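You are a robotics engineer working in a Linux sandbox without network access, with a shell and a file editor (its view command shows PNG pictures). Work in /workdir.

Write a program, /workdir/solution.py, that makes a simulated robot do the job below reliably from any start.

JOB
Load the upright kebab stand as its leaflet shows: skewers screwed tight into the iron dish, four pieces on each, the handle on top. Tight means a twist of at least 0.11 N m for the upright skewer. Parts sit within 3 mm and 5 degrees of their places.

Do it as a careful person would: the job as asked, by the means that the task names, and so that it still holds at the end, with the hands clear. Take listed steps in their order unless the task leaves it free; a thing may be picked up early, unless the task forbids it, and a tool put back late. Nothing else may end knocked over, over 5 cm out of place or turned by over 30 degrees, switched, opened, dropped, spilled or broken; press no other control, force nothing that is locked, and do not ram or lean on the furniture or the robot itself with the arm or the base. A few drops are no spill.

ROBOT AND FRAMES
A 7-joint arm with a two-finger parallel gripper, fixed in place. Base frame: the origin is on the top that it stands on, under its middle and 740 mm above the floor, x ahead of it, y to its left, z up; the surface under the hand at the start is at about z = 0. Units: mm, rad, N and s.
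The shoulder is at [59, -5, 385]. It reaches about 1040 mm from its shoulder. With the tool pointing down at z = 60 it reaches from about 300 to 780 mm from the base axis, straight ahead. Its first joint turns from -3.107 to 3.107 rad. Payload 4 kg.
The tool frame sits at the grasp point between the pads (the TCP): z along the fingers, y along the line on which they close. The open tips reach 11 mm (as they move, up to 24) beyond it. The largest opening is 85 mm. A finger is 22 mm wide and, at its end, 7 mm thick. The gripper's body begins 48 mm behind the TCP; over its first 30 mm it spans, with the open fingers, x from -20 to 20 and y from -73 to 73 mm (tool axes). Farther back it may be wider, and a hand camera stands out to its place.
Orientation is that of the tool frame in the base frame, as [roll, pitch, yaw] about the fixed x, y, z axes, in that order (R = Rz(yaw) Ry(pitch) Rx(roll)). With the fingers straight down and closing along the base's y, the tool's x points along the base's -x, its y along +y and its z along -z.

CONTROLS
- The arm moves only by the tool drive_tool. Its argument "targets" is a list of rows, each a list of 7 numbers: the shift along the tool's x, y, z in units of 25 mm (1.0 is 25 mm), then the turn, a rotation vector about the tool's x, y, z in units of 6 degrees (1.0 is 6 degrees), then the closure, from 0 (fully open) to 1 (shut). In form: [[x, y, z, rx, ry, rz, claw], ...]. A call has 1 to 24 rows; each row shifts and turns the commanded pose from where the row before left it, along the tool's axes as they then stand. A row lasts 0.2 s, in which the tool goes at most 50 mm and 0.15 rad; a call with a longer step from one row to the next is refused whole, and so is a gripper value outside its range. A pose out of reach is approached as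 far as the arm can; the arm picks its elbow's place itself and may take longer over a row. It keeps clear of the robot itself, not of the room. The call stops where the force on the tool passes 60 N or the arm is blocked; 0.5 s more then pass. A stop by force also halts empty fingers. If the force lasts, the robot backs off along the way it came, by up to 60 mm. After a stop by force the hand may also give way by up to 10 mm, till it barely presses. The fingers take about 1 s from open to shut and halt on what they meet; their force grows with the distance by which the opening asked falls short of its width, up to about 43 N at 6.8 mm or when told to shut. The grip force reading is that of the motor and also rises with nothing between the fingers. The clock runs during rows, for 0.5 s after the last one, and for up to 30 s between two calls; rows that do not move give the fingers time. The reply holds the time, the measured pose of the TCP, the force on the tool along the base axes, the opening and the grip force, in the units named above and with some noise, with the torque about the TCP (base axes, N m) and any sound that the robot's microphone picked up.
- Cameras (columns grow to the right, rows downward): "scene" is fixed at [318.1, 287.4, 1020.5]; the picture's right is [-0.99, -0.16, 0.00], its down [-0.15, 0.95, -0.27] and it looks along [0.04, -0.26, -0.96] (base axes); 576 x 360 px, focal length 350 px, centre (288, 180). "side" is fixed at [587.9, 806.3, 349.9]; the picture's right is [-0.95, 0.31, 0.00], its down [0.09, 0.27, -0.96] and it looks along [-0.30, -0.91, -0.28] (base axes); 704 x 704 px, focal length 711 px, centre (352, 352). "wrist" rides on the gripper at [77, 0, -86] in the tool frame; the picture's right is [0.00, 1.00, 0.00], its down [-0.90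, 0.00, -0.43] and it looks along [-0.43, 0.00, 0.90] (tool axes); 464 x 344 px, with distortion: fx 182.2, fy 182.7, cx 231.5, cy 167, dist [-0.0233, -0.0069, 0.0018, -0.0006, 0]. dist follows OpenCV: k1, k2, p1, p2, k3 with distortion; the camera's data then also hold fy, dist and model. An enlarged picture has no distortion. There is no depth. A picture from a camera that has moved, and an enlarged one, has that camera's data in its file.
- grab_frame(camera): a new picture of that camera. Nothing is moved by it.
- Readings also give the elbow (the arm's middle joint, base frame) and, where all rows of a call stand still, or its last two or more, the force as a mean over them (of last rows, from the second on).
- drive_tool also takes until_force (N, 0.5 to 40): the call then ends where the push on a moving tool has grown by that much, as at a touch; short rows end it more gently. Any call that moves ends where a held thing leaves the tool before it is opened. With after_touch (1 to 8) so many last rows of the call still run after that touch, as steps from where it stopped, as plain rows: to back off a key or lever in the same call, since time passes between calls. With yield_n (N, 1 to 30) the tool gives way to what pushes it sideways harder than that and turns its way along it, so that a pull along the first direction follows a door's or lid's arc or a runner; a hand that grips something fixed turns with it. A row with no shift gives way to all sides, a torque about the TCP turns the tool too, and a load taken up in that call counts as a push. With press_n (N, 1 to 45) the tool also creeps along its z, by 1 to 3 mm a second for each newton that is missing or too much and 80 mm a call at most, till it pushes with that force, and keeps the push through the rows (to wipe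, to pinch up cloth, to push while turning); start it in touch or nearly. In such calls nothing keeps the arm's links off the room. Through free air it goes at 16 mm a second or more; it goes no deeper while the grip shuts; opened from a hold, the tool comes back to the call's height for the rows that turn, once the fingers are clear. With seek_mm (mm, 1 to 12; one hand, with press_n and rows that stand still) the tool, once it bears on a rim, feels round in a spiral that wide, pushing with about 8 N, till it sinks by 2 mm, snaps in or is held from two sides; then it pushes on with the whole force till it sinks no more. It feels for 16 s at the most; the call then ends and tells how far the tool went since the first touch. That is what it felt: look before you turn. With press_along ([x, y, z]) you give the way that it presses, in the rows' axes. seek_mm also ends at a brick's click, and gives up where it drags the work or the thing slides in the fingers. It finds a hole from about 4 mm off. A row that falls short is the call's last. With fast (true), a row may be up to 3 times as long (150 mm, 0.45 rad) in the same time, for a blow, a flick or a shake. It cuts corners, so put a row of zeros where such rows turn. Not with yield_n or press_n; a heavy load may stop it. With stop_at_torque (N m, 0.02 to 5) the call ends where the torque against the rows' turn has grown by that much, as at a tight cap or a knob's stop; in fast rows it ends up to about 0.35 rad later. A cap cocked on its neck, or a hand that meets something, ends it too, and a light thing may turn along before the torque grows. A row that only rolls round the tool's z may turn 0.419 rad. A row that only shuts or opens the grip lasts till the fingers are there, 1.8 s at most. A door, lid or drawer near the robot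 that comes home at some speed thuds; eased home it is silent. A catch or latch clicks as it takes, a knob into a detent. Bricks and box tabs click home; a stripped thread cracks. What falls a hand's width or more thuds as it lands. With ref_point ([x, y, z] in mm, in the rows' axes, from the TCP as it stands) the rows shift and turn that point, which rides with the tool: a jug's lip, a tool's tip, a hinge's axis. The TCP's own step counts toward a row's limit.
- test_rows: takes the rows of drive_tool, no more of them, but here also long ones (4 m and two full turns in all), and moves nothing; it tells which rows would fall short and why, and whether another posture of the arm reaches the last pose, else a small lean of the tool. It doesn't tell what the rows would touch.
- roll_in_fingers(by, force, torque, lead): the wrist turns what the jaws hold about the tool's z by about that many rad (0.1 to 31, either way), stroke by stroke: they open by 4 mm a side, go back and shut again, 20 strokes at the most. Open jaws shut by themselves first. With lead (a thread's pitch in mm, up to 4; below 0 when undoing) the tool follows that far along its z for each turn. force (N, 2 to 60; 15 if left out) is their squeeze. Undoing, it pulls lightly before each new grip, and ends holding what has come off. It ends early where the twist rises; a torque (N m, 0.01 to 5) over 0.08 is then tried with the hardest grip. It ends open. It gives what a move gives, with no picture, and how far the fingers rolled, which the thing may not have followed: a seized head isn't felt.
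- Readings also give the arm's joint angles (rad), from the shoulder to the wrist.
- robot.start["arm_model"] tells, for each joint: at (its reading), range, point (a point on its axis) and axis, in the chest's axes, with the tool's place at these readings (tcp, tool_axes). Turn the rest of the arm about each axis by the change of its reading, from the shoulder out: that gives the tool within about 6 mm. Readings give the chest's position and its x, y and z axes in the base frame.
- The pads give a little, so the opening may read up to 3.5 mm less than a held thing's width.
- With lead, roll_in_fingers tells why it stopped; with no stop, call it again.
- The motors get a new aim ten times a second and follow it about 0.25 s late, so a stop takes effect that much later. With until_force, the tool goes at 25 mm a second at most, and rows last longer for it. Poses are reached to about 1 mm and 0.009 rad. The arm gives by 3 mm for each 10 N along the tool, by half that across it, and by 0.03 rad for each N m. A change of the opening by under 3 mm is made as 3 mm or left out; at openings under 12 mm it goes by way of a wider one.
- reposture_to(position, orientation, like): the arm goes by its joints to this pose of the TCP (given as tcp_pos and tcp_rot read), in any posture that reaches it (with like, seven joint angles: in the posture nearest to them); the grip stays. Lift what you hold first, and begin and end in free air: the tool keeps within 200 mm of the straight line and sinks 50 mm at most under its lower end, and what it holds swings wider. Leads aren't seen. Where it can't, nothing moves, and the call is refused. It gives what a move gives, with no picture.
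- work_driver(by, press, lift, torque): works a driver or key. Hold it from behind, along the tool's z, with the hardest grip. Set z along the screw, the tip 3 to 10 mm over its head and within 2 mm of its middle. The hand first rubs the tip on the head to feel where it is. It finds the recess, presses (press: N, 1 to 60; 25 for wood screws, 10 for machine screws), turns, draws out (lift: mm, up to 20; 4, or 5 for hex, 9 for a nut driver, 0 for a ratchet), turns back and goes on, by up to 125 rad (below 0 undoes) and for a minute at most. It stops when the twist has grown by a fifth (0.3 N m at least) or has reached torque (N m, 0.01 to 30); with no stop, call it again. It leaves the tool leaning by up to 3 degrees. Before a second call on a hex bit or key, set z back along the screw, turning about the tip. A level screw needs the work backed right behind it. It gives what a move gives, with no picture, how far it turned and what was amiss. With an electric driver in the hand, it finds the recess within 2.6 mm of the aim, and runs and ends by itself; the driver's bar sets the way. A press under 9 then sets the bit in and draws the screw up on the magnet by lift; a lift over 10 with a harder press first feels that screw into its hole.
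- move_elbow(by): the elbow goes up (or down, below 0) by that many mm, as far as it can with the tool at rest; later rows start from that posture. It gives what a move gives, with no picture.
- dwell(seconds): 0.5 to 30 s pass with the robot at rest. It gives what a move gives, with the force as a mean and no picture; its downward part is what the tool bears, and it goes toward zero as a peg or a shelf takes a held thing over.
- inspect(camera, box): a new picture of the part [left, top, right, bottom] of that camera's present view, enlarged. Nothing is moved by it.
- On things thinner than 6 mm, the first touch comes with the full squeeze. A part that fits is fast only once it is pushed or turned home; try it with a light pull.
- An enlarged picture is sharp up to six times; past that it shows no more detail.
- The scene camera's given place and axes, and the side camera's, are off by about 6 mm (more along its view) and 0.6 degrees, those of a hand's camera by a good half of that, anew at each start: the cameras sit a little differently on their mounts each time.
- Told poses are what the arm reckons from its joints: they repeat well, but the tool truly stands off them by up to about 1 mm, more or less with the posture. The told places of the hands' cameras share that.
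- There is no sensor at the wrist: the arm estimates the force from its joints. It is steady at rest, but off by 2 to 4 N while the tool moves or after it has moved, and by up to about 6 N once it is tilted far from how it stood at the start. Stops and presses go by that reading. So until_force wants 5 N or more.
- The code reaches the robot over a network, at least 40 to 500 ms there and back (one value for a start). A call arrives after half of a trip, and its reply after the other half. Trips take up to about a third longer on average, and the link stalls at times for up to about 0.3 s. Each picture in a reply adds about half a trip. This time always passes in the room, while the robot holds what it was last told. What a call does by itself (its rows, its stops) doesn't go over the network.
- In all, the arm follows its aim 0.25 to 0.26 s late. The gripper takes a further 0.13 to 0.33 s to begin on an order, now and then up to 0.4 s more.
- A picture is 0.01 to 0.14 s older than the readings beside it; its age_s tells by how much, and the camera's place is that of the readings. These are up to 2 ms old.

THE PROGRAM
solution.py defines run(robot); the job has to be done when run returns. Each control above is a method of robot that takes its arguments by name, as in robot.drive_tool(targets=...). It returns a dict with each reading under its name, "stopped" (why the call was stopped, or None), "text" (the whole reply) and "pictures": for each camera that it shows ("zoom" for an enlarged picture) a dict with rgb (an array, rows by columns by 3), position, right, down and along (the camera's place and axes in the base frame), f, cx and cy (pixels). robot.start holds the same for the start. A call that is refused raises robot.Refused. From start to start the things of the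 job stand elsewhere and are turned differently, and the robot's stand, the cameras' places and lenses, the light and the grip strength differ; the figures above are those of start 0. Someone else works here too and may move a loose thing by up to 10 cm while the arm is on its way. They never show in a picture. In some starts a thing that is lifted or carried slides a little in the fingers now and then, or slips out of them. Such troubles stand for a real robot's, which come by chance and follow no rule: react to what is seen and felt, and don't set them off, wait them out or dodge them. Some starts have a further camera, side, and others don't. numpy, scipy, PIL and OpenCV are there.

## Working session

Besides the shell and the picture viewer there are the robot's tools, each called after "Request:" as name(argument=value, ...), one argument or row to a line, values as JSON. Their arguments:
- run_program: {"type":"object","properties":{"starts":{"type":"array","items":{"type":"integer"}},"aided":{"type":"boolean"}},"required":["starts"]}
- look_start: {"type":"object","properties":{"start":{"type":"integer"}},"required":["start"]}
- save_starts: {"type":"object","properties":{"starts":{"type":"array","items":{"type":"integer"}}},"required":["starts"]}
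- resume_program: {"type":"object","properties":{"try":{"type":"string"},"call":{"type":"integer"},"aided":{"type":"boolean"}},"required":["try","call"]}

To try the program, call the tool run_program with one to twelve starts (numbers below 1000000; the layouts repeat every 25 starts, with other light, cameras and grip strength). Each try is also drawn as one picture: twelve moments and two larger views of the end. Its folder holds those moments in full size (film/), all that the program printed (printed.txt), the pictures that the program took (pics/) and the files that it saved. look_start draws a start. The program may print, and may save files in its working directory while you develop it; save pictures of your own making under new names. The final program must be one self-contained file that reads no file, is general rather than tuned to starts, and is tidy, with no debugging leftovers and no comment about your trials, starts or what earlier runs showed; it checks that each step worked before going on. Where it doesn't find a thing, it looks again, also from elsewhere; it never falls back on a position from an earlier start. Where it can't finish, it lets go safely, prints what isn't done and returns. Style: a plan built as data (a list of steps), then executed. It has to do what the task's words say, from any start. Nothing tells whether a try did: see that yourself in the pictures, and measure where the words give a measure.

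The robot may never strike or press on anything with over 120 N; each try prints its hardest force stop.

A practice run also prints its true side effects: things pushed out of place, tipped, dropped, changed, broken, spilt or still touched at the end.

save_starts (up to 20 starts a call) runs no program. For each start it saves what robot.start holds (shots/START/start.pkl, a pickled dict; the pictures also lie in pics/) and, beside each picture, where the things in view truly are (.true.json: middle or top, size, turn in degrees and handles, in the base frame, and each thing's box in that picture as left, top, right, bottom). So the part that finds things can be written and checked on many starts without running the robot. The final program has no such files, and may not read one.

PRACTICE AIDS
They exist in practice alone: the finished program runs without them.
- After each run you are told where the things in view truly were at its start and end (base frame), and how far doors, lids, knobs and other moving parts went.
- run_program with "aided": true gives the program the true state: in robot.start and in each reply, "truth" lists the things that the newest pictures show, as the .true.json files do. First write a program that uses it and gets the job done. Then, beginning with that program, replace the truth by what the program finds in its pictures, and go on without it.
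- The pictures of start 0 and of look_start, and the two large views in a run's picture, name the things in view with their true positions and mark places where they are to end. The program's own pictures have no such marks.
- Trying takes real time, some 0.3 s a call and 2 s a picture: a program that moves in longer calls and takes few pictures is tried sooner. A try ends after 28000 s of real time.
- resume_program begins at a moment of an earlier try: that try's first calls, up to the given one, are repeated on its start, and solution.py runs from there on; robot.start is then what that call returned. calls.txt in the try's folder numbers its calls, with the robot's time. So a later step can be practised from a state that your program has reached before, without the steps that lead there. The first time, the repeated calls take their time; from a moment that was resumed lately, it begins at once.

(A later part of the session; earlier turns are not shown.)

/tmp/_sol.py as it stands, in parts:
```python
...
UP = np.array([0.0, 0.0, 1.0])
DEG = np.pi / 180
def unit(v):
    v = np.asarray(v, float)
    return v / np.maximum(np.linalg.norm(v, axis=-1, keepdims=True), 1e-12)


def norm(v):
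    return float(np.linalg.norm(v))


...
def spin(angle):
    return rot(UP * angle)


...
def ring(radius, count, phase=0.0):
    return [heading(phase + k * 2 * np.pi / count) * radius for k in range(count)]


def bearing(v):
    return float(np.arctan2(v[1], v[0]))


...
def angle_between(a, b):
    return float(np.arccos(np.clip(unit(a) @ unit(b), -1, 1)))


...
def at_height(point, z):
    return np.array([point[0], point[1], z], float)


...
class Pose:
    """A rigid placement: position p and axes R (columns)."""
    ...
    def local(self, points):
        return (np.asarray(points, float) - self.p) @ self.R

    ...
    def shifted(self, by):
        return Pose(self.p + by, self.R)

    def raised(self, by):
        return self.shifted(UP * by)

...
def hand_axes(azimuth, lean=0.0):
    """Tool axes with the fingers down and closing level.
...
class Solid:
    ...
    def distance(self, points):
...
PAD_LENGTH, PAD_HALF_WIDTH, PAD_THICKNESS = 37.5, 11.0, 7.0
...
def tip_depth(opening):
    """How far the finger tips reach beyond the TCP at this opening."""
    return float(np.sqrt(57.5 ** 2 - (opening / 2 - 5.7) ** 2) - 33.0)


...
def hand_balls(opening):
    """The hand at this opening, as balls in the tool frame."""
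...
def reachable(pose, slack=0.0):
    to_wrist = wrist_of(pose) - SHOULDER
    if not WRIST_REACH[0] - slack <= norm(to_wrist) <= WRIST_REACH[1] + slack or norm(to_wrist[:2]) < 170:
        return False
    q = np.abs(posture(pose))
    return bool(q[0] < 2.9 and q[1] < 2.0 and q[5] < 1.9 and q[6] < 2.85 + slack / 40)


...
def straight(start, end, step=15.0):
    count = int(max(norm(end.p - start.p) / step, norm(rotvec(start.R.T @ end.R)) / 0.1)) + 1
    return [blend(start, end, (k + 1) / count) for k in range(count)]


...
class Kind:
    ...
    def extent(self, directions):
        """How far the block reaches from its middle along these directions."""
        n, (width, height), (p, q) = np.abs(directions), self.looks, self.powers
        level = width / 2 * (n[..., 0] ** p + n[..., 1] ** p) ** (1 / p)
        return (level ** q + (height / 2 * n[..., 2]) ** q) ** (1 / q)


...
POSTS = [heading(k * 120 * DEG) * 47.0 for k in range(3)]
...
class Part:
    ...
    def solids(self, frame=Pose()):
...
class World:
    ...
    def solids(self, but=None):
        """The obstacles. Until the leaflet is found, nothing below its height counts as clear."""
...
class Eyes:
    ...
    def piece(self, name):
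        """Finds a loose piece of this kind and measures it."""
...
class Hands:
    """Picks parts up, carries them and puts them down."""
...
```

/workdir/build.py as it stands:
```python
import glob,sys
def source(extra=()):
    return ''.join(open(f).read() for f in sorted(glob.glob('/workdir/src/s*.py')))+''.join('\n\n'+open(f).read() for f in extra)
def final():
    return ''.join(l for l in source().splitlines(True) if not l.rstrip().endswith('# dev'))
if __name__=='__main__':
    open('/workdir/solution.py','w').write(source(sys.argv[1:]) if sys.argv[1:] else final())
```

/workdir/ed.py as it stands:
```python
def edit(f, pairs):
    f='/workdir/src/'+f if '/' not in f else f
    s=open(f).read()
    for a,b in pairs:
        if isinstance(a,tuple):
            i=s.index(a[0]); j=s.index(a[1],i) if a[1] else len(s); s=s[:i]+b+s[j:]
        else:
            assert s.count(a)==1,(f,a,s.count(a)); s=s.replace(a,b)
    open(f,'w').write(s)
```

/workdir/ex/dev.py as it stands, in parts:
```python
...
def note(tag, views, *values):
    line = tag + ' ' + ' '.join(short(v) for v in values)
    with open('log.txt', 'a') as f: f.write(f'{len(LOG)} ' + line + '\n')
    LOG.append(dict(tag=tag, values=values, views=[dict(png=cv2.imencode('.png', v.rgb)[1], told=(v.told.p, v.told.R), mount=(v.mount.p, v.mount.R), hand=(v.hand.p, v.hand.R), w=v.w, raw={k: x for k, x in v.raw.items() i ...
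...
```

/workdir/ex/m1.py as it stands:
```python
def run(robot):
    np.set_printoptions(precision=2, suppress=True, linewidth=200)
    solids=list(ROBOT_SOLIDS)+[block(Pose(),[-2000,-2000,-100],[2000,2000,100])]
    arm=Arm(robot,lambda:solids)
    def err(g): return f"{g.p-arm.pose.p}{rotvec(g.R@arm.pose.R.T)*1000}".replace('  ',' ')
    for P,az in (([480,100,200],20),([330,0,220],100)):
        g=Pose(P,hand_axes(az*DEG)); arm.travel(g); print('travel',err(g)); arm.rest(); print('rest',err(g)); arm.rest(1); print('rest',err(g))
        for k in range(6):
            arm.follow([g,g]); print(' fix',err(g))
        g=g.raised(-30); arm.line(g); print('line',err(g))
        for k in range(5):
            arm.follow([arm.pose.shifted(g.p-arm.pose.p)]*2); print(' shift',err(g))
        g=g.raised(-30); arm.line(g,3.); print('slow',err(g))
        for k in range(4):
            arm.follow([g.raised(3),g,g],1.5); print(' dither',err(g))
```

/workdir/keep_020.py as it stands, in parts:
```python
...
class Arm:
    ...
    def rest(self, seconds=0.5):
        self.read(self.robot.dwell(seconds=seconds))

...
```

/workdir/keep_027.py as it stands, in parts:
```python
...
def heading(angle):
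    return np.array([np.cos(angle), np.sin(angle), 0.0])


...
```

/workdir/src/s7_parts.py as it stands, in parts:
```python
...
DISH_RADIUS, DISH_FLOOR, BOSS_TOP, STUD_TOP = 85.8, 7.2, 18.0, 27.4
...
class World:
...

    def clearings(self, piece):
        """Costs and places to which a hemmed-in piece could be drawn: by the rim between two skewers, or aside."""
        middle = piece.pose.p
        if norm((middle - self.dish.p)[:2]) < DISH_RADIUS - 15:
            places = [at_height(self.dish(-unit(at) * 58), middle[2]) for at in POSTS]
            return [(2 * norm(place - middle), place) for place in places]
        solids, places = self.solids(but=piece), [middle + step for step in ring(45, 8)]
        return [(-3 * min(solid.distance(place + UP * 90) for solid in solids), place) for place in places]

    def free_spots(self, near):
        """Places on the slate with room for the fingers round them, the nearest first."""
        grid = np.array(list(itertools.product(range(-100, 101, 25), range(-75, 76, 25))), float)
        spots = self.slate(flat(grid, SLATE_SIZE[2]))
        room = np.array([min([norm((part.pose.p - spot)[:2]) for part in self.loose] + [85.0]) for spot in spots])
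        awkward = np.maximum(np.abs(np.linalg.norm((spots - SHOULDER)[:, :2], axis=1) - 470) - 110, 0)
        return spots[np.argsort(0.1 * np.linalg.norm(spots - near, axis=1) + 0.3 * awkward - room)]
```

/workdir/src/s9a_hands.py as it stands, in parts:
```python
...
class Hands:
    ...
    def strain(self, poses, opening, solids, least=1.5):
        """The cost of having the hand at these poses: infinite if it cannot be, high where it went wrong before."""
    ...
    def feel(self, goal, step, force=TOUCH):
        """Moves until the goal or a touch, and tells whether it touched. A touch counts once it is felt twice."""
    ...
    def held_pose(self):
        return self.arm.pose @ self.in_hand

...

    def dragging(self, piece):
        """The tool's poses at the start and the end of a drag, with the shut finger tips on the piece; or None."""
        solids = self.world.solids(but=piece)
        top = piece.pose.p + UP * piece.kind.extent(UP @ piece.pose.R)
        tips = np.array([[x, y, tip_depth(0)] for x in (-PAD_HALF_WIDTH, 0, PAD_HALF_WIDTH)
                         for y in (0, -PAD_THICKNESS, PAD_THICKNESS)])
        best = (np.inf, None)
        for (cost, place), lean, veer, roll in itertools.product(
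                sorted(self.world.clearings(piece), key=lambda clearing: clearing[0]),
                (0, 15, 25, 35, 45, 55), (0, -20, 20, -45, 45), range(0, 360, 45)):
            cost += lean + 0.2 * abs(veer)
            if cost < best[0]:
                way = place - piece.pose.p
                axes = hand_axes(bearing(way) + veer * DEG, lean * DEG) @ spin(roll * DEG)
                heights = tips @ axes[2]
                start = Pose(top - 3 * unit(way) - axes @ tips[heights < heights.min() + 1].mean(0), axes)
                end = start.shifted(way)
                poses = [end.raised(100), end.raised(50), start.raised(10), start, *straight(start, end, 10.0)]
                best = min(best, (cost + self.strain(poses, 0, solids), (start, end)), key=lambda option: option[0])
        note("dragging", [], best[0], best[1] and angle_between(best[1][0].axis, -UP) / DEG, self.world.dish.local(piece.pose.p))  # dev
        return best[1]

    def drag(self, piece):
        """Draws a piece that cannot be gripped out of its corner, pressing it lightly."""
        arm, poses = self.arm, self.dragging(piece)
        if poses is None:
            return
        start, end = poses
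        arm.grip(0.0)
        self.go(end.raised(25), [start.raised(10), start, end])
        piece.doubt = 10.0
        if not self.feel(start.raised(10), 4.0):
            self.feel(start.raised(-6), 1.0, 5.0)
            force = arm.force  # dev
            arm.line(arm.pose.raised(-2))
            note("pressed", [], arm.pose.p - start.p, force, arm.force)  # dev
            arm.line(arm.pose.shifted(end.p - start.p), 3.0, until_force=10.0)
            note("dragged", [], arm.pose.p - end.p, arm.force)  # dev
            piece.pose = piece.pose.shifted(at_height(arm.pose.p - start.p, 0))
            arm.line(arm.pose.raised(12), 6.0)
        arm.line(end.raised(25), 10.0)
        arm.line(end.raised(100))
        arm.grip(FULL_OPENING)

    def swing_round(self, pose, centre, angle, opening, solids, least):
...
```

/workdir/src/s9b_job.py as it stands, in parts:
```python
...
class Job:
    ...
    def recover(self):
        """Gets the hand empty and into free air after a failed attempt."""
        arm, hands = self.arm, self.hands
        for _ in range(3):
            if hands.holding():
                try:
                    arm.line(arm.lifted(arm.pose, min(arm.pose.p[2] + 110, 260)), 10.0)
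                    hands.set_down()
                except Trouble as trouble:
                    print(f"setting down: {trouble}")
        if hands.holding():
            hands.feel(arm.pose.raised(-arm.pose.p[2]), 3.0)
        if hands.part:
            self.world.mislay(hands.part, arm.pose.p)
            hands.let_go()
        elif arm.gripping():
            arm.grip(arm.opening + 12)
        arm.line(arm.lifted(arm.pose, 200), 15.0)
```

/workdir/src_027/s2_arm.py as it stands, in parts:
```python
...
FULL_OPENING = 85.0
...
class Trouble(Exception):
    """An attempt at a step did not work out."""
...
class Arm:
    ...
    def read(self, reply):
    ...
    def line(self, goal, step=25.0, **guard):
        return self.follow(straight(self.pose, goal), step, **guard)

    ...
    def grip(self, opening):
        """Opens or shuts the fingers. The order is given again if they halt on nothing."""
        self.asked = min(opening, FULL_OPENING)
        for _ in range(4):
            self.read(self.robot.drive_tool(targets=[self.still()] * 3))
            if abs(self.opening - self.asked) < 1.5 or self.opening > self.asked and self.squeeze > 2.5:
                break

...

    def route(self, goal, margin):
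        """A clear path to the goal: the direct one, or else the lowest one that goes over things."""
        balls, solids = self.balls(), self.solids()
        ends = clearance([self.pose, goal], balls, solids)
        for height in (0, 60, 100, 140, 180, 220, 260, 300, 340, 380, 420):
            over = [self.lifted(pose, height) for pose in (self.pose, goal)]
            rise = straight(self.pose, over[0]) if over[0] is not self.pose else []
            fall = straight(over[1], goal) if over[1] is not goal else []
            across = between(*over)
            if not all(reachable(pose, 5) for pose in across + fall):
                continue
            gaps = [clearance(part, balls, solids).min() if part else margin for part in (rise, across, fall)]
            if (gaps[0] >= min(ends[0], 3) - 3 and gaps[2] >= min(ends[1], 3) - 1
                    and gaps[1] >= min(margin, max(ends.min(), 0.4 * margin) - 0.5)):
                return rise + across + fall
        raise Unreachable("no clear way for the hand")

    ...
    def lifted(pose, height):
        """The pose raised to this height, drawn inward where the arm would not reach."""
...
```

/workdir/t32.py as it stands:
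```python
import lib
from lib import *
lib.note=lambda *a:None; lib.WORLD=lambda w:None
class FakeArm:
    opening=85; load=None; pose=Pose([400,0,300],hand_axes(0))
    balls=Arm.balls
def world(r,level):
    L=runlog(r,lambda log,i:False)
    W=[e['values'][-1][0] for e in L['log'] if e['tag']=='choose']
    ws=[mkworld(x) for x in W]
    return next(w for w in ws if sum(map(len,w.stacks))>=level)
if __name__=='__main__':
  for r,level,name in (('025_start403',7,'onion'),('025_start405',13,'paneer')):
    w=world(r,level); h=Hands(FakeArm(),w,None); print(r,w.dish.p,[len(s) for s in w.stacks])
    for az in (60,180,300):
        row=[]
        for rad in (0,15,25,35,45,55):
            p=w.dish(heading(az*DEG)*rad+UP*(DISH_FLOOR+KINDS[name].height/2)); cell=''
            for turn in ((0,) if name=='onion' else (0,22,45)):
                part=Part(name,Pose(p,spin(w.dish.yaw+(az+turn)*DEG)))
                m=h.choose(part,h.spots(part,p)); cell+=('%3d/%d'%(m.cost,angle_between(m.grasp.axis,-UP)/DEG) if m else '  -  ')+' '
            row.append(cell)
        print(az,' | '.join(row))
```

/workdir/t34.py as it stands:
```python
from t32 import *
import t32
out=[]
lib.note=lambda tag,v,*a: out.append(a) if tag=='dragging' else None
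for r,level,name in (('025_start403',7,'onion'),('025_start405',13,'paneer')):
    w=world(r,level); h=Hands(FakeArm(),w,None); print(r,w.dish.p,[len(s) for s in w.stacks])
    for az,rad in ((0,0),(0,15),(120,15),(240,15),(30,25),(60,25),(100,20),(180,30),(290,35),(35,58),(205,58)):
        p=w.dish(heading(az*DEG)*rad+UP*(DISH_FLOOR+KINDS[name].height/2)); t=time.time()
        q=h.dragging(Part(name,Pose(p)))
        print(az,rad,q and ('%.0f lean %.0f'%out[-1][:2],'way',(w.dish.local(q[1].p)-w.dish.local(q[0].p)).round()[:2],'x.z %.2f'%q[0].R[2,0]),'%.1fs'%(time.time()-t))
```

```bash
cd /workdir; cat > t36.py <<'E'
from t32 import *
w=world('025_start403',7); h=Hands(FakeArm(),w,None); S=w.solids(); B=hand_balls(0)
print([ (p.name,w.dish.local(p.pose.p).round()) for p in w.loose if norm(p.pose.p-w.dish.p)<170])
top=w.dish(UP*25.5)
for at in POSTS[:2]:
  way=w.dish(-unit(at)*58)-w.dish.p
  for lean in (25,35,45,55):
    for roll in (90,270):
        axes=hand_axes(bearing(way),lean*DEG)@spin(roll*DEG)
        start=Pose(top+UP*7*np.sin(lean*DEG)-axes[:,2]*tip_depth(0),axes); end=start.shifted(way); row=[]
        for q in (start,start.shifted(way/2),end,end.raised(50),end.raised(100)):
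            d=np.array([s.distance(q(B[:,:3]))-B[:,3] for s in S]); i,j=np.unravel_index(d.argmin(),d.shape)
            row.append('%s%.1f s%d %s'%('' if reachable(q) else 'U',d.min(),i,B[j].round().astype(int).tolist()))
        print(lean,roll,' | '.join(row[:3]), [reachable(q) for q in (end.raised(50),end.raised(100))])
E
python t36.py
```

```text
[('paneer', array([-47., 148.,  22.]))]
25 90 2.9 s25 [-12, -7, -24, 8] | 7.3 s25 [-8, 23, -28, 9] | 14.7 s7 [-2, -8, 13, 5] [True, True]
25 270 2.9 s25 [12, 7, -24, 8] | 7.3 s25 [8, -23, -28, 9] | 14.7 s7 [-2, 8, 13, 5] [True, False]
35 90 1.7 s24 [-12, -7, -24, 8] | 8.7 s24 [-8, 4, 21, 4] | 13.3 s7 [-2, -8, 13, 5] [True, True]
35 270 1.7 s24 [12, 7, -24, 8] | U8.7 s24 [8, -4, 21, 4] | U13.3 s7 [-2, 8, 13, 5] [False, True]
45 90 3.2 s25 [-12, 7, -24, 8] | 8.6 s24 [-8, 4, 21, 4] | 5.3 s2 [0, 0, -310, 62] [True, True]
45 270 U3.2 s25 [12, -7, -24, 8] | U8.6 s24 [8, -4, 21, 4] | U5.3 s2 [0, 0, -310, 62] [False, True]
55 90 2.5 s24 [-12, 7, -24, 8] | 0.3 s2 [0, 0, -310, 62] | -13.5 s2 [0, 0, -310, 62] [True, True]
55 270 U2.5 s24 [12, -7, -24, 8] | U-11.7 s0 [42, 36, -152, 12] | -13.5 s2 [0, 0, -310, 62] [True, True]
25 90 2.9 s25 [12, -7, -24, 8] | 7.3 s25 [8, 23, -28, 9] | 14.7 s7 [-2, -8, 13, 5] [True, True]
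25 270 2.9 s25 [-12, 7, -24, 8] | 7.3 s25 [-8, -23, -28, 9] | 14.7 s7 [-2, 8, 13, 5] [True, True]
35 90 1.7 s24 [12, -7, -24, 8] | 8.7 s24 [8, 4, 21, 4] | 13.3 s7 [-2, -8, 13, 5] [True, True]
35 270 1.7 s24 [-12, 7, -24, 8] | 8.7 s24 [-8, -4, 21, 4] | 13.3 s7 [2, 8, 13, 5] [True, True]
45 90 3.2 s25 [12, 7, -24, 8] | 8.6 s18 [-8, 4, 21, 4] | 11.8 s7 [-2, -8, 13, 5] [True, True]
45 270 3.2 s25 [-12, -7, -24, 8] | 8.6 s18 [8, -4, 21, 4] | 11.8 s7 [2, 8, 13, 5] [True, True]
55 90 2.5 s18 [-12, 7, -24, 8] | 8.6 s18 [-8, 4, 21, 4] | 10.3 s7 [2, -8, 13, 5] [True, True]
55 270 2.5 s18 [12, -7, -24, 8] | 8.6 s18 [8, -4, 21, 4] | 10.3 s7 [-2, 8, 13, 5] [True, True]
```

```bash
cd /workdir; python - <<'E'
from ed import edit
edit('src/s7_parts.py',[
(("    def clearings(self, piece):","    def free_spots("),'''    def lanes(self, piece):
        """Ways out for a hemmed-in piece: each a cost, and where a touch on the piece's top begins and ends.

        In the dish they lead to the rim, midway between two skewers. Elsewhere they lead away from tall things.
        """
        top = piece.pose.p + UP * piece.kind.extent(UP @ piece.pose.R)
        if norm((top - self.dish.p)[:2]) > DISH_RADIUS - 15:
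            solids = self.solids(but=piece)
            return [(3 * (90 - min(solid.distance(at_height(top + step, 90)) for solid in solids)), top, top + step)
                    for step in ring(45, 8)]
        lanes = []
        for at in POSTS:
            end, aside = at_height(self.dish(-unit(at) * 56), top[2]), self.dish.R @ np.cross(UP, unit(at))
            lanes.append((2 * norm(end - top), top + aside * np.clip(aside @ (end - top), -9, 9), end))
        return lanes

''')])
edit('src/s9a_hands.py',[
(("    def dragging(self, piece):","    def drag(self"),'''    def dragging(self, piece):
        """The tool's poses at the start and the end of a drag, with the shut finger tips on the piece; or None."""
        solids, options = self.world.solids(but=piece), []
        tips = np.array([[x, y, tip_depth(0)] for x in (-PAD_HALF_WIDTH, PAD_HALF_WIDTH)
                         for y in (-PAD_THICKNESS, PAD_THICKNESS)])
        for (cost, start, end), lean, veer, roll in itertools.product(
                self.world.lanes(piece), (0, 15, 25, 35, 45, 55), range(-90, 91, 15), range(0, 360, 90)):
            axes = hand_axes(bearing(end - start) + veer * DEG, lean * DEG) @ spin(roll * DEG)
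            lowest = axes @ tips[tips @ axes[2] < min(tips @ axes[2]) + 1].mean(0)
            options.append((cost + lean + 0.2 * abs(veer), Pose(start - lowest, axes), Pose(end - lowest, axes)))
        best = (np.inf, None)
        for cost, start, end in sorted(options, key=lambda option: option[0]):
            if cost < best[0]:
                poses = [end.raised(100), end.raised(40), *straight(end.raised(25), start.raised(7)),
                         start, *straight(start, end)]
                cost += 3 * self.strain(poses, 0, solids, -1.5)
                best = min(best, (cost, (start, end)), key=lambda option: option[0])
        note("dragging", [], best[0], best[1] and angle_between(best[1][0].axis, -UP) / DEG, self.world.dish.local(piece.pose.p))  # dev
        return best[1]

'''),
("[start.raised(10), start, end]","[start.raised(7), start, end]"),
("self.feel(start.raised(10), 4.0)","self.feel(start.raised(7), 4.0)")])
E
python t34.py
```

```text
025_start403 [324.46 228.3    0.26] [2, 2, 3]
0 0 ('185 lean 35', 'way', array([ 28., -48.]), 'x.z 0.00') 5.0s
0 15 ('156 lean 25', 'way', array([21., 44.]), 'x.z 0.00') 3.3s
120 15 ('156 lean 25', 'way', array([28., 40.]), 'x.z -0.00') 3.1s
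240 15 ('160 lean 55', 'way', array([ 28., -40.]), 'x.z 0.00') 3.1s
30 25 ('98 lean 25', 'way', array([14., 31.]), 'x.z -0.00') 0.6s
60 25 ('83 lean 15', 'way', array([16., 27.]), 'x.z 0.00') 0.5s
100 20 ('106 lean 15', 'way', array([24., 33.]), 'x.z -0.00') 0.4s
180 30 ('80 lean 25', 'way', array([-26.,   0.]), 'x.z -0.00') 0.5s
290 35 ('66 lean 15', 'way', array([ 11., -19.]), 'x.z 0.00') 0.4s
35 58 ('58 lean 0', 'way', array([-12.,  11.]), 'x.z 0.00') 0.1s
205 58 ('81 lean 25', 'way', array([-3., 16.]), 'x.z -0.00') 0.6s
025_start405 [ 225.11 -213.37   -0.15] [4, 5, 4]
0 0 ('189 lean 35', 'way', array([ 28., -48.]), 'x.z 0.00') 4.0s
0 15 ('179 lean 55', 'way', array([ 21., -44.]), 'x.z -0.00') 3.5s
120 15 ('179 lean 55', 'way', array([-49.,  -4.]), 'x.z 0.00') 3.2s
240 15 ('179 lean 55', 'way', array([ 28., -40.]), 'x.z -0.00') 3.6s
30 25 ('183 lean 55', 'way', array([14., 31.]), 'x.z -0.00') 3.0s
60 25 ('120 lean 55', 'way', array([16., 27.]), 'x.z -0.00') 0.4s
100 20 ('174 lean 55', 'way', array([24., 33.]), 'x.z -0.00') 2.2s
180 30 ('88 lean 25', 'way', array([-26.,  -0.]), 'x.z 0.00') 0.6s
290 35 ('80 lean 35', 'way', array([ 11., -19.]), 'x.z -0.00') 0.7s
35 58 ('131 lean 55', 'way', array([-12.,  11.]), 'x.z -0.00') 0.4s
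205 58 ('97 lean 35', 'way', array([-3., 16.]), 'x.z 0.00') 0.5s
```

```bash
cd /workdir; python - <<'E'
from ed import edit
edit('src/s9a_hands.py',[('''        arm.line(end.raised(100))
        arm.grip(FULL_OPENING)
''','''        arm.line(end.raised(100))
        arm.rest()
''')])
edit('src/s2_arm.py',[('''    def route(self, goal, margin):''','''    def rest(self):
        """Raises the empty hand into free air, with its fingers out of the camera's way."""
        self.line(self.lifted(self.pose, 200), 15.0)
        if self.opening < 15:
            self.grip(45.0)

    def route(self, goal, margin):''')])
edit('src/s9b_job.py',[("        arm.line(arm.lifted(arm.pose, 200), 15.0)","        arm.rest()")])
E
cat > ex/butter2.py <<'E'
_bring = Hands.bring
RNG = []
DROPS = []
def _dropping(self, poses):
    arm, world = self.arm, self.world
    if not RNG: RNG.append(np.random.default_rng(int(abs(arm.robot.start['tcp_pos'][0] * 10) + arm.reply['t'] * 10)))
    rng = RNG[0]
    to_stand = norm((poses[0].p - world.dish.p)[:2]) < 60
    if to_stand and self.part.kind and rng.random() < 0.45 and DROPS.count(self.part.name) < 1 + (self.part.name == 'onion'):
        goal = Pose(at_height(world.dish.p + heading(rng.random() * 7) * rng.random() * 15, poses[0].p[2] - 15), poses[0].R)
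        _bring(self, [goal])
        DROPS.append(self.part.name)
        note('DROP', [], self.part.name, world.dish.local(self.held_pose().p))
        asked = arm.asked
        arm.grip(arm.opening + 10); arm.read(arm.robot.dwell(seconds=2)); arm.grip(asked)
        where(self, self.part.name)
        raise Trouble('x')
    return _bring(self, poses)
def where(self, name):
    t = self.arm.robot.grab_frame(camera='wrist').get('truth', [])
    note('truth', [], [self.world.dish.local(x['centre']).round().tolist() for x in t if name in x['name'] and norm(self.world.dish.local(x['centre'])) < 150].__repr__())
Hands.bring = _dropping
_drag = Hands.drag
def _dragging(self, piece):
    _drag(self, piece); where(self, piece.name)
Hands.drag = _dragging
_print = print
def print(text, *more): _print(str(text)[:70], *more)
E
python build.py ex/dev.py ex/butter2.py; python -c "import solution"
```

```text
(no output)
```

Request:
run_program(
  starts=[600,603,605,607,609,614,617,620],
  aided=true,
)

```text
start 600: the program ran to its end; ended at 2882 s after 1648 calls; force stops 0; side effects: none; picture: runs/028_start600/film.png
truly, at the start (base frame, mm): iron drip dish middle [342.0, -119.0, 14.0], turned -46.0 degrees; orange tikka cube middle [520.0, 161.0, 26.0], turned -168.0 degrees; orange tikka cube middle [490.0, 43.0, 26.0], turned -87.0 degrees; orange tikka cube middle [384.0, 185.0, 18.0], turned -115.0 degrees; onion chunk middle [462.0, 290.0, 9.0], turned -140.0 degrees; onion chunk middle [370.0, 53.0, 9.0], turned 140.0 degrees; onion chunk middle [570.0, -52.0, 15.0], turned -29.0 degrees; green tikka cube middle [618.0, 172.0, 16.0], turned 133.0 degrees; green tikka cube middle [653.0, 135.0, 14.0], turned -146.0 degrees; green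 tikka cube middle [314.0, 91.0, 14.0], turned -62.0 degrees; paneer cube middle [518.0, 262.0, 13.0], turned 170.0 degrees; paneer cube middle [654.0, -26.0, 10.0], turned -23.0 degrees; paneer cube middle [410.0, -18.0, 10.0], turned 52.0 degrees; three-armed handle middle [109.0, -331.0, 16.0], turned 135.0 degrees; upright skewer middle [140.0, -145.0, 80.0], turned -155.0 degrees; upright skewer middle [170.0, -208.0, 80.0], turned -155.0 degrees
truly, at the end (base frame, mm): iron drip dish middle [340.0, -122.0, 14.0], turned -51.0 degrees; orange tikka cube middle [296.0, -105.0, 48.0], turned 69.0 degrees; orange tikka cube middle [324.0, -109.0, 23.0], turned -103.0 degrees; orange tikka cube middle [377.0, -92.0, 48.0], turned -142.0 degrees; onion chunk middle [462.0, 290.0, 9.0], turned -140.0 degrees; onion chunk middle [370.0, 53.0, 9.0], turned 140.0 degrees; onion chunk middle [570.0, -52.0, 15.0], turned -29.0 degrees; green tikka cube middle [618.0, 172.0, 16.0], turned 133.0 degrees; green tikka cube middle [653.0, 135.0, 14.0], turned -146.0 degrees; green tikka cube middle [314.0, 91.0, 14.0], turned -62.0 degrees; paneer cube middle [518.0, 262.0, 13.0], turned 170.0 degrees; paneer cube middle [654.0, -26.0, 10.0], turned -23.0 degrees; paneer cube middle [410.0, -18.0, 10.0], turned 52.0 degrees; three-armed handle middle [109.0, -331.0, 16.0], turned 135.0 degrees; upright skewer middle [347.0, -168.0, 84.0], turned -176.0 degrees; upright skewer middle [377.0, -92.0, 84.0], turned -116.0 degrees
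thread the orange piece on skewer 1: x
thread the orange piece on skewer 3: no way to grip the orange piece
thread the orange piece on skewer 3: no way to grip the orange piece
thread the orange piece on skewer 3: no way to grip the orange piece
thread the orange piece on skewer 3: no way to grip the orange piece
thread the orange piece on skewer 3: no way to grip the orange piece
thread the orange piece on skewer 3: no way to grip the orange piece
Not done: thread the orange piece on skewer 3; square the orange piece
real 1703 cpu 193

start 603: the program ran to its end; ended at 3882 s after 2161 calls; force stops 0; side effects: none; picture: runs/028_start603/film.png
truly, at the start (base frame, mm): iron drip dish middle [325.0, 232.0, 14.0], turned -87.0 degrees; orange tikka cube middle [141.0, 477.0, 14.0], turned -116.0 degrees; orange tikka cube middle [490.0, 570.0, 14.0], turned 77.0 degrees; orange tikka cube middle [112.0, 560.0, 14.0], turned 77.0 degrees; onion chunk middle [156.0, 340.0, 9.0], turned -111.0 degrees; onion chunk middle [279.0, 598.0, 14.0], turned -2.0 degrees; onion chunk middle [281.0, 472.0, 21.0], turned -174.0 degrees; green tikka cube middle [176.0, 570.0, 26.0], turned 41.0 degrees; green tikka cube middle [337.0, 522.0, 26.0], turned 116.0 degrees; green tikka cube middle [356.0, 600.0, 16.0], turned -84.0 degrees; paneer cube middle [212.0, 407.0, 22.0], turned -41.0 degrees; paneer cube middle [418.0, 607.0, 10.0], turned 128.0 degrees; paneer cube middle [293.0, 381.0, 22.0], turned -29.0 degrees; three-armed handle middle [346.0, -85.0, 16.0], turned 24.0 degrees; upright skewer middle [222.0, 32.0, 80.0], turned -77.0 degrees; upright skewer middle [290.0, 48.0, 80.0], turned -77.0 degrees
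truly, at the end (base frame, mm): iron drip dish middle [325.0, 232.0, 14.0], turned -94.0 degrees; orange tikka cube middle [298.0, 192.0, 48.0], turned 145.0 degrees; orange tikka cube middle [304.0, 274.0, 48.0], turned 115.0 degrees; orange tikka cube middle [371.0, 229.0, 48.0], turned -4.0 degrees; onion chunk middle [298.0, 192.0, 71.0], turned 123.0 degrees; onion chunk middle [371.0, 229.0, 71.0], turned -122.0 degrees; onion chunk middle [305.0, 275.0, 71.0], turned 59.0 degrees; green tikka cube middle [371.0, 228.0, 94.0], turned -4.0 degrees; green tikka cube middle [299.0, 193.0, 94.0], turned 55.0 degrees; green tikka cube middle [305.0, 275.0, 94.0], turned 115.0 degrees; paneer cube middle [269.0, 226.0, 17.0], turned 28.0 degrees; paneer cube middle [305.0, 274.0, 117.0], turned 26.0 degrees; paneer cube middle [298.0, 193.0, 117.0], turned -123.0 degrees; three-armed handle middle [346.0, -85.0, 16.0], turned 24.0 degrees; upright skewer middle [372.0, 228.0, 84.0], turned -80.0 degrees; upright skewer middle [304.0, 274.0, 84.0], turned 40.0 degrees
thread the orange piece on skewer 1: something is in the way of the fi
thread the onion piece on skewer 1: the part has slipped out of the fi
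thread the onion piece on skewer 1: x
thread the onion piece on skewer 1: the part has slipped out of the fi
thread the onion piece on skewer 2: x
thread the onion piece on skewer 2: the onion is not between the finge
thread the onion piece on skewer 2: the onion is not between the finge
thread the onion piece on skewer 3: the onion piece has shifted in the
thread the green piece on skewer 3: x
thread the green piece on skewer 3: the green piece has shifted in the
thread the paneer piece on skewer 2: x
thread the paneer piece on skewer 2: the part has slipped out of the f
thread the paneer piece on skewer 3: no way to grip the paneer piece
thread the paneer piece on skewer 3: no way to grip the paneer piece
thread the paneer piece on skewer 3: no way to grip the paneer piece
thread the paneer piece on skewer 3: no way to grip the paneer piece
thread the paneer piece on skewer 3: no way to grip the paneer piece
thread the paneer piece on skewer 3: no way to grip the paneer piece
Not done: thread the paneer piece on skewer 3; square the paneer piece
real 2744 cpu 319

start 605: the program ran to its end; ended at 2073 s after 1434 calls; force stops 0; side effects: none; picture: runs/028_start605/film.png
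truly, at the start (base frame, mm): iron drip dish middle [220.0, -212.0, 14.0], turned -172.0 degrees; orange tikka cube middle [471.0, -245.0, 26.0], turned -173.0 degrees; orange tikka cube middle [393.0, -68.0, 14.0], turned -107.0 degrees; orange tikka cube middle [339.0, -362.0, 14.0], turned 30.0 degrees; onion chunk middle [358.0, -200.0, 15.0], turned -117.0 degrees; onion chunk middle [472.0, -100.0, 15.0], turned 51.0 degrees; onion chunk middle [534.0, -70.0, 9.0], turned -73.0 degrees; green tikka cube middle [356.0, -137.0, 17.0], turned 178.0 degrees; green tikka cube middle [302.0, -55.0, 14.0], turned 122.0 degrees; green tikka cube middle [530.0, -408.0, 14.0], turned -152.0 degrees; paneer cube middle [373.0, -267.0, 22.0], turned 63.0 degrees; paneer cube middle [604.0, -140.0, 10.0], turned -79.0 degrees; paneer cube middle [245.0, -392.0, 10.0], turned 67.0 degrees; three-armed handle middle [-69.0, -298.0, 16.0], turned -77.0 degrees; upright skewer middle [65.0, -175.0, 80.0], turned -180.0 degrees; upright skewer middle [65.0, -245.0, 80.0], turned -180.0 degrees
truly, at the end (base frame, mm): iron drip dish middle [219.0, -213.0, 14.0], turned -178.0 degrees; orange tikka cube middle [177.0, -191.0, 48.0], turned 154.0 degrees; orange tikka cube middle [221.0, -260.0, 48.0], turned 92.0 degrees; orange tikka cube middle [259.0, -188.0, 48.0], turned 31.0 degrees; onion chunk middle [225.0, -222.0, 16.0], turned -96.0 degrees; onion chunk middle [178.0, -191.0, 71.0], turned 39.0 degrees; onion chunk middle [210.0, -189.0, 16.0], turned 138.0 degrees; green tikka cube middle [356.0, -137.0, 17.0], turned 178.0 degrees; green tikka cube middle [302.0, -55.0, 14.0], turned 122.0 degrees; green tikka cube middle [530.0, -408.0, 14.0], turned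 -152.0 degrees; paneer cube middle [373.0, -267.0, 22.0], turned 63.0 degrees; paneer cube middle [604.0, -140.0, 10.0], turned -79.0 degrees; paneer cube middle [245.0, -392.0, 10.0], turned 67.0 degrees; three-armed handle middle [-69.0, -298.0, 16.0], turned -77.0 degrees; upright skewer middle [221.0, -260.0, 84.0], turned 170.0 degrees; upright skewer middle [259.0, -188.0, 84.0], turned -148.0 degrees
thread the onion piece on skewer 2: x
thread the onion piece on skewer 2: x
thread the onion piece on skewer 2: no onion piece could be measured
thread the onion piece on skewer 2: no onion piece could be measured
thread the onion piece on skewer 2: no onion piece could be measured
thread the onion piece on skewer 2: no onion piece could be measured
Not done: thread the onion piece on skewer 2; thread the onion piece o
real 1194 cpu 84

start 607: the program ran to its end; ended at 2191 s after 1209 calls; force stops 0; side effects: none; picture: runs/028_start607/film.png
truly, at the start (base frame, mm): iron drip dish middle [277.0, -258.0, 14.0], turned 168.0 degrees; orange tikka cube middle [612.0, -107.0, 14.0], turned 41.0 degrees; orange tikka cube middle [541.0, -209.0, 26.0], turned -173.0 degrees; orange tikka cube middle [555.0, -427.0, 26.0], turned 153.0 degrees; onion chunk middle [326.0, -111.0, 9.0], turned 166.0 degrees; onion chunk middle [323.0, -410.0, 9.0], turned 144.0 degrees; onion chunk middle [651.0, -250.0, 9.0], turned -12.0 degrees; green tikka cube middle [668.0, -407.0, 16.0], turned 89.0 degrees; green tikka cube middle [476.0, -134.0, 14.0], turned 83.0 degrees; green tikka cube middle [186.0, -452.0, 14.0], turned 163.0 degrees; paneer cube middle [658.0, -325.0, 10.0], turned -62.0 degrees; paneer cube middle [415.0, -114.0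, 10.0], turned 135.0 degrees; paneer cube middle [655.0, -166.0, 10.0], turned -82.0 degrees; three-armed handle middle [5.0, -202.0, 16.0], turned 92.0 degrees; upright skewer middle [115.0, -225.0, 80.0], turned -180.0 degrees; upright skewer middle [115.0, -295.0, 80.0], turned -180.0 degrees
truly, at the end (base frame, mm): iron drip dish middle [276.0, -256.0, 14.0], turned 162.0 degrees; orange tikka cube middle [322.0, -247.0, 48.0], turned 11.0 degrees; orange tikka cube middle [244.0, -220.0, 48.0], turned 40.0 degrees; orange tikka cube middle [261.0, -301.0, 48.0], turned -22.0 degrees; onion chunk middle [260.0, -301.0, 71.0], turned 177.0 degrees; onion chunk middle [244.0, -220.0, 71.0], turned -80.0 degrees; onion chunk middle [321.0, -246.0, 71.0], turned -133.0 degrees; green tikka cube middle [244.0, -221.0, 94.0], turned -138.0 degrees; green tikka cube middle [260.0, -301.0, 94.0], turned -18.0 degrees; green tikka cube middle [321.0, -247.0, 94.0], turned 102.0 degrees; paneer cube middle [244.0, -220.0, 117.0], turned 131.0 degrees; paneer cube middle [261.0, -300.0, 117.0], turned -18.0 degrees; paneer cube middle [321.0, -246.0, 117.0], turned -79.0 degrees; three-armed handle middle [268.0, -247.0, 148.0], turned 41.0 degrees; upright skewer middle [261.0, -301.0, 84.0], turned 72.0 degrees; upright skewer middle [322.0, -246.0, 84.0], turned -170.0 degrees
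thread the orange piece on skewer 2: x
thread the orange piece on skewer 3: the orange piece has shifted in t
thread the onion piece on skewer 1: x
thread the onion piece on skewer 2: x
thread the green piece on skewer 2: x
thread the paneer piece on skewer 2: the part has slipped out of the f
thread the paneer piece on skewer 2: x
The kebab stand is loaded.
real 1453 cpu 134

start 609: the program ran to its end; ended at 2944 s after 1486 calls; force stops 0; side effects: none; picture: runs/028_start609/film.png
truly, at the start (base frame, mm): iron drip dish middle [271.0, -242.0, 14.0], turned 180.0 degrees; orange tikka cube middle [542.0, -151.0, 26.0], turned -56.0 degrees; orange tikka cube middle [571.0, -73.0, 14.0], turned -102.0 degrees; orange tikka cube middle [393.0, -291.0, 16.0], turned -89.0 degrees; onion chunk middle [644.0, -94.0, 9.0], turned 159.0 degrees; onion chunk middle [445.0, -401.0, 9.0], turned 95.0 degrees; onion chunk middle [517.0, -295.0, 21.0], turned -16.0 degrees; green tikka cube middle [577.0, -211.0, 26.0], turned -96.0 degrees; green tikka cube middle [349.0, -94.0, 14.0], turned -90.0 degrees; green tikka cube middle [672.0, -303.0, 16.0], turned 98.0 degrees; paneer cube middle [656.0, -182.0, 10.0], turned 35.0 degrees; paneer cube middle [515.0, -425.0, 10.0], turned -141.0 degrees; paneer cube middle [382.0, -378.0, 10.0], turned 11.0 degrees; three-armed handle middle [-72.0, -309.0, 16.0], turned -56.0 degrees; upright skewer middle [85.0, -165.0, 80.0], turned -169.0 degrees; upright skewer middle [98.0, -234.0, 80.0], turned -169.0 degrees
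truly, at the end (base frame, mm): iron drip dish middle [269.0, -238.0, 14.0], turned 174.0 degrees; orange tikka cube middle [264.0, -286.0, 48.0], turned -96.0 degrees; orange tikka cube middle [312.0, -219.0, 48.0], turned -157.0 degrees; orange tikka cube middle [231.0, -210.0, 48.0], turned 137.0 degrees; onion chunk middle [312.0, -220.0, 71.0], turned -175.0 degrees; onion chunk middle [264.0, -286.0, 71.0], turned -12.0 degrees; onion chunk middle [231.0, -210.0, 71.0], turned -146.0 degrees; green tikka cube middle [264.0, -286.0, 94.0], turned 173.0 degrees; green tikka cube middle [312.0, -220.0, 94.0], turned -67.0 degrees; green tikka cube middle [231.0, -210.0, 94.0], turned -34.0 degrees; paneer cube middle [231.0, -211.0, 117.0], turned -126.0 degrees; paneer cube middle [312.0, -219.0, 117.0], turned -156.0 degrees; paneer cube middle [222.0, -269.0, 16.0], turned -96.0 degrees; three-armed handle middle [-72.0, -309.0, 16.0], turned -56.0 degrees; upright skewer middle [264.0, -285.0, 84.0], turned 154.0 degrees; upright skewer middle [312.0, -219.0, 84.0], turned -145.0 degrees
thread the orange piece on skewer 1: x
thread the green piece on skewer 1: x
thread the paneer piece on skewer 3: x
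thread the paneer piece on skewer 3: the paneer is not between the fin
thread the paneer piece on skewer 3: the paneer is not between the fin
thread the paneer piece on skewer 3: no way to grip the paneer piece
thread the paneer piece on skewer 3: no way to grip the paneer piece
thread the paneer piece on skewer 3: no way to grip the paneer piece
Not done: thread the paneer piece on skewer 3; square the paneer piece
real 2031 cpu 176

start 614: the program ran to its end; ended at 2480 s after 1486 calls; force stops 0; side effects: none; picture: runs/028_start614/film.png
truly, at the start (base frame, mm): iron drip dish middle [225.0, -281.0, 14.0], turned 165.0 degrees; orange tikka cube middle [640.0, -426.0, 14.0], turned 142.0 degrees; orange tikka cube middle [511.0, -341.0, 26.0], turned 138.0 degrees; orange tikka cube middle [409.0, -449.0, 17.0], turned -113.0 degrees; onion chunk middle [607.0, -262.0, 9.0], turned 129.0 degrees; onion chunk middle [328.0, -131.0, 9.0], turned -57.0 degrees; onion chunk middle [370.0, -266.0, 21.0], turned -13.0 degrees; green tikka cube middle [435.0, -104.0, 14.0], turned 176.0 degrees; green tikka cube middle [430.0, -263.0, 26.0], turned -42.0 degrees; green tikka cube middle [541.0, -479.0, 14.0], turned 103.0 degrees; paneer cube middle [355.0, -207.0, 14.0], turned -175.0 degrees; paneer cube middle [600.0, -140.0, 10.0], turned 38.0 degrees; paneer cube middle [508.0, -119.0, 10.0], turned 115.0 degrees; three-armed handle middle [-123.0, -390.0, 16.0], turned 26.0 degrees; upright skewer middle [23.0, -199.0, 80.0], turned 174.0 degrees; upright skewer middle [16.0, -269.0, 80.0], turned 174.0 degrees
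truly, at the end (base frame, mm): iron drip dish middle [222.0, -280.0, 14.0], turned 154.0 degrees; orange tikka cube middle [269.0, -277.0, 48.0], turned 94.0 degrees; orange tikka cube middle [195.0, -241.0, 48.0], turned -145.0 degrees; orange tikka cube middle [201.0, -322.0, 48.0], turned 46.0 degrees; onion chunk middle [201.0, -323.0, 71.0], turned -41.0 degrees; onion chunk middle [268.0, -277.0, 71.0], turned -144.0 degrees; onion chunk middle [195.0, -241.0, 71.0], turned -159.0 degrees; green tikka cube middle [268.0, -278.0, 94.0], turned -175.0 degrees; green tikka cube middle [201.0, -323.0, 94.0], turned -116.0 degrees; green tikka cube middle [196.0, -242.0, 94.0], turned -145.0 degrees; paneer cube middle [201.0, -322.0, 117.0], turned 156.0 degrees; paneer cube middle [269.0, -278.0, 117.0], turned 5.0 degrees; paneer cube middle [195.0, -241.0, 117.0], turned -55.0 degrees; three-armed handle middle [234.0, -280.0, 148.0], turned -87.0 degrees; upright skewer middle [201.0, -323.0, 84.0], turned 141.0 degrees; upright skewer middle [269.0, -277.0, 84.0], turned -179.0 degrees
thread the orange piece on skewer 2: x
thread the onion piece on skewer 1: x
thread the onion piece on skewer 1: x
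thread the onion piece on skewer 2: no onion piece could be measured
thread the green piece on skewer 1: x
thread the paneer piece on skewer 1: x
thread the paneer piece on skewer 3: no way to grip the paneer piece
The kebab stand is loaded.
real 1651 cpu 158

start 617: the program ran to its end; ended at 1938 s after 1170 calls; force stops 0; side effects: none; picture: runs/028_start617/film.png
truly, at the start (base frame, mm): iron drip dish middle [181.0, -280.0, 14.0], turned 173.0 degrees; orange tikka cube middle [456.0, -183.0, 26.0], turned -69.0 degrees; orange tikka cube middle [371.0, -187.0, 26.0], turned 145.0 degrees; orange tikka cube middle [499.0, -112.0, 14.0], turned 93.0 degrees; onion chunk middle [305.0, -138.0, 9.0], turned -153.0 degrees; onion chunk middle [394.0, -113.0, 9.0], turned 160.0 degrees; onion chunk middle [541.0, -451.0, 9.0], turned 3.0 degrees; green tikka cube middle [562.0, -189.0, 14.0], turned 84.0 degrees; green tikka cube middle [215.0, -415.0, 14.0], turned 59.0 degrees; green tikka cube middle [299.0, -423.0, 14.0], turned -12.0 degrees; paneer cube middle [552.0, -356.0, 13.0], turned -125.0 degrees; paneer cube middle [369.0, -423.0, 22.0], turned 36.0 degrees; paneer cube middle [551.0, -265.0, 10.0], turned -73.0 degrees; three-armed handle middle [-76.0, -492.0, 16.0], turned 79.0 degrees; upright skewer middle [18.0, -177.0, 80.0], turned 174.0 degrees; upright skewer middle [10.0, -247.0, 80.0], turned 174.0 degrees
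truly, at the end (base frame, mm): iron drip dish middle [188.0, -278.0, 14.0], turned 166.0 degrees; orange tikka cube middle [233.0, -264.0, 76.0], turned 21.0 degrees; orange tikka cube middle [155.0, -245.0, 48.0], turned -131.0 degrees; orange tikka cube middle [233.0, -264.0, 48.0], turned 113.0 degrees; onion chunk middle [305.0, -138.0, 9.0], turned -153.0 degrees; onion chunk middle [394.0, -113.0, 9.0], turned 160.0 degrees; onion chunk middle [541.0, -451.0, 9.0], turned 3.0 degrees; green tikka cube middle [562.0, -189.0, 14.0], turned 84.0 degrees; green tikka cube middle [215.0, -415.0, 14.0], turned 59.0 degrees; green tikka cube middle [299.0, -423.0, 14.0], turned -12.0 degrees; paneer cube middle [552.0, -356.0, 13.0], turned -125.0 degrees; paneer cube middle [369.0, -423.0, 22.0], turned 36.0 degrees; paneer cube middle [551.0, -265.0, 10.0], turned -73.0 degrees; three-armed handle middle [-76.0, -492.0, 16.0], turned 79.0 degrees; upright skewer middle [176.0, -323.0, 84.0], turned 150.0 degrees; upright skewer middle [233.0, -265.0, 84.0], turned -170.0 degrees
thread the orange piece on skewer 1: x
thread the orange piece on skewer 2: the orange piece is not in its pl
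thread the orange piece on skewer 2: the orange piece is not in its pl
thread the orange piece on skewer 2: no orange piece could be measured
thread the orange piece on skewer 2: no orange piece could be measured
thread the orange piece on skewer 2: no orange piece could be measured
thread the orange piece on skewer 2: no orange piece could be measured
Not done: thread the orange piece on skewer 2; square the orange piece
real 1101 cpu 74

start 620: the program ran to its end; ended at 2194 s after 1133 calls; force stops 1, the hardest at 60 N; side effects: none; picture: runs/028_start620/film.png
truly, at the start (base frame, mm): iron drip dish middle [293.0, -238.0, 14.0], turned 11.0 degrees; orange tikka cube middle [662.0, -342.0, 16.0], turned -93.0 degrees; orange tikka cube middle [509.0, -293.0, 26.0], turned -137.0 degrees; orange tikka cube middle [584.0, -121.0, 14.0], turned 49.0 degrees; onion chunk middle [563.0, -182.0, 21.0], turned -62.0 degrees; onion chunk middle [614.0, -486.0, 9.0], turned 126.0 degrees; onion chunk middle [507.0, -367.0, 21.0], turned -66.0 degrees; green tikka cube middle [445.0, -452.0, 14.0], turned 123.0 degrees; green tikka cube middle [213.0, -434.0, 14.0], turned -103.0 degrees; green tikka cube middle [470.0, -183.0, 26.0], turned -173.0 degrees; paneer cube middle [510.0, -457.0, 10.0], turned 178.0 degrees; paneer cube middle [364.0, -411.0, 10.0], turned 90.0 degrees; paneer cube middle [656.0, -256.0, 10.0], turned -168.0 degrees; three-armed handle middle [-41.0, -267.0, 16.0], turned 5.0 degrees; upright skewer middle [77.0, -188.0, 80.0], turned -172.0 degrees; upright skewer middle [86.0, -257.0, 80.0], turned -172.0 degrees
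truly, at the end (base frame, mm): iron drip dish middle [291.0, -234.0, 14.0], turned 6.0 degrees; orange tikka cube middle [286.0, -188.0, 48.0], turned -97.0 degrees; orange tikka cube middle [334.0, -253.0, 48.0], turned -116.0 degrees; orange tikka cube middle [253.0, -262.0, 48.0], turned -145.0 degrees; onion chunk middle [253.0, -262.0, 71.0], turned 149.0 degrees; onion chunk middle [333.0, -253.0, 71.0], turned 99.0 degrees; onion chunk middle [285.0, -188.0, 71.0], turned 29.0 degrees; green tikka cube middle [252.0, -262.0, 94.0], turned 34.0 degrees; green tikka cube middle [285.0, -188.0, 94.0], turned -87.0 degrees; green tikka cube middle [333.0, -254.0, 94.0], turned -114.0 degrees; paneer cube middle [333.0, -254.0, 117.0], turned 155.0 degrees; paneer cube middle [286.0, -187.0, 117.0], turned -175.0 degrees; paneer cube middle [252.0, -262.0, 117.0], turned 125.0 degrees; three-armed handle middle [289.0, -223.0, 148.0], turned 6.0 degrees; upright skewer middle [334.0, -254.0, 84.0], turned 165.0 degrees; upright skewer middle [253.0, -262.0, 84.0], turned 149.0 degrees
thread the orange piece on skewer 1: x
thread the orange piece on skewer 1: the orange piece has shifted in t
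thread the orange piece on skewer 2: the hand has struck something
thread the orange piece on skewer 2: the orange piece has shifted in t
thread the green piece on skewer 1: x
thread the paneer piece on skewer 1: the part has slipped out of the f
thread the paneer piece on skewer 1: the part has slipped out of the f
The kebab stand is loaded.
real 1361 cpu 81
```

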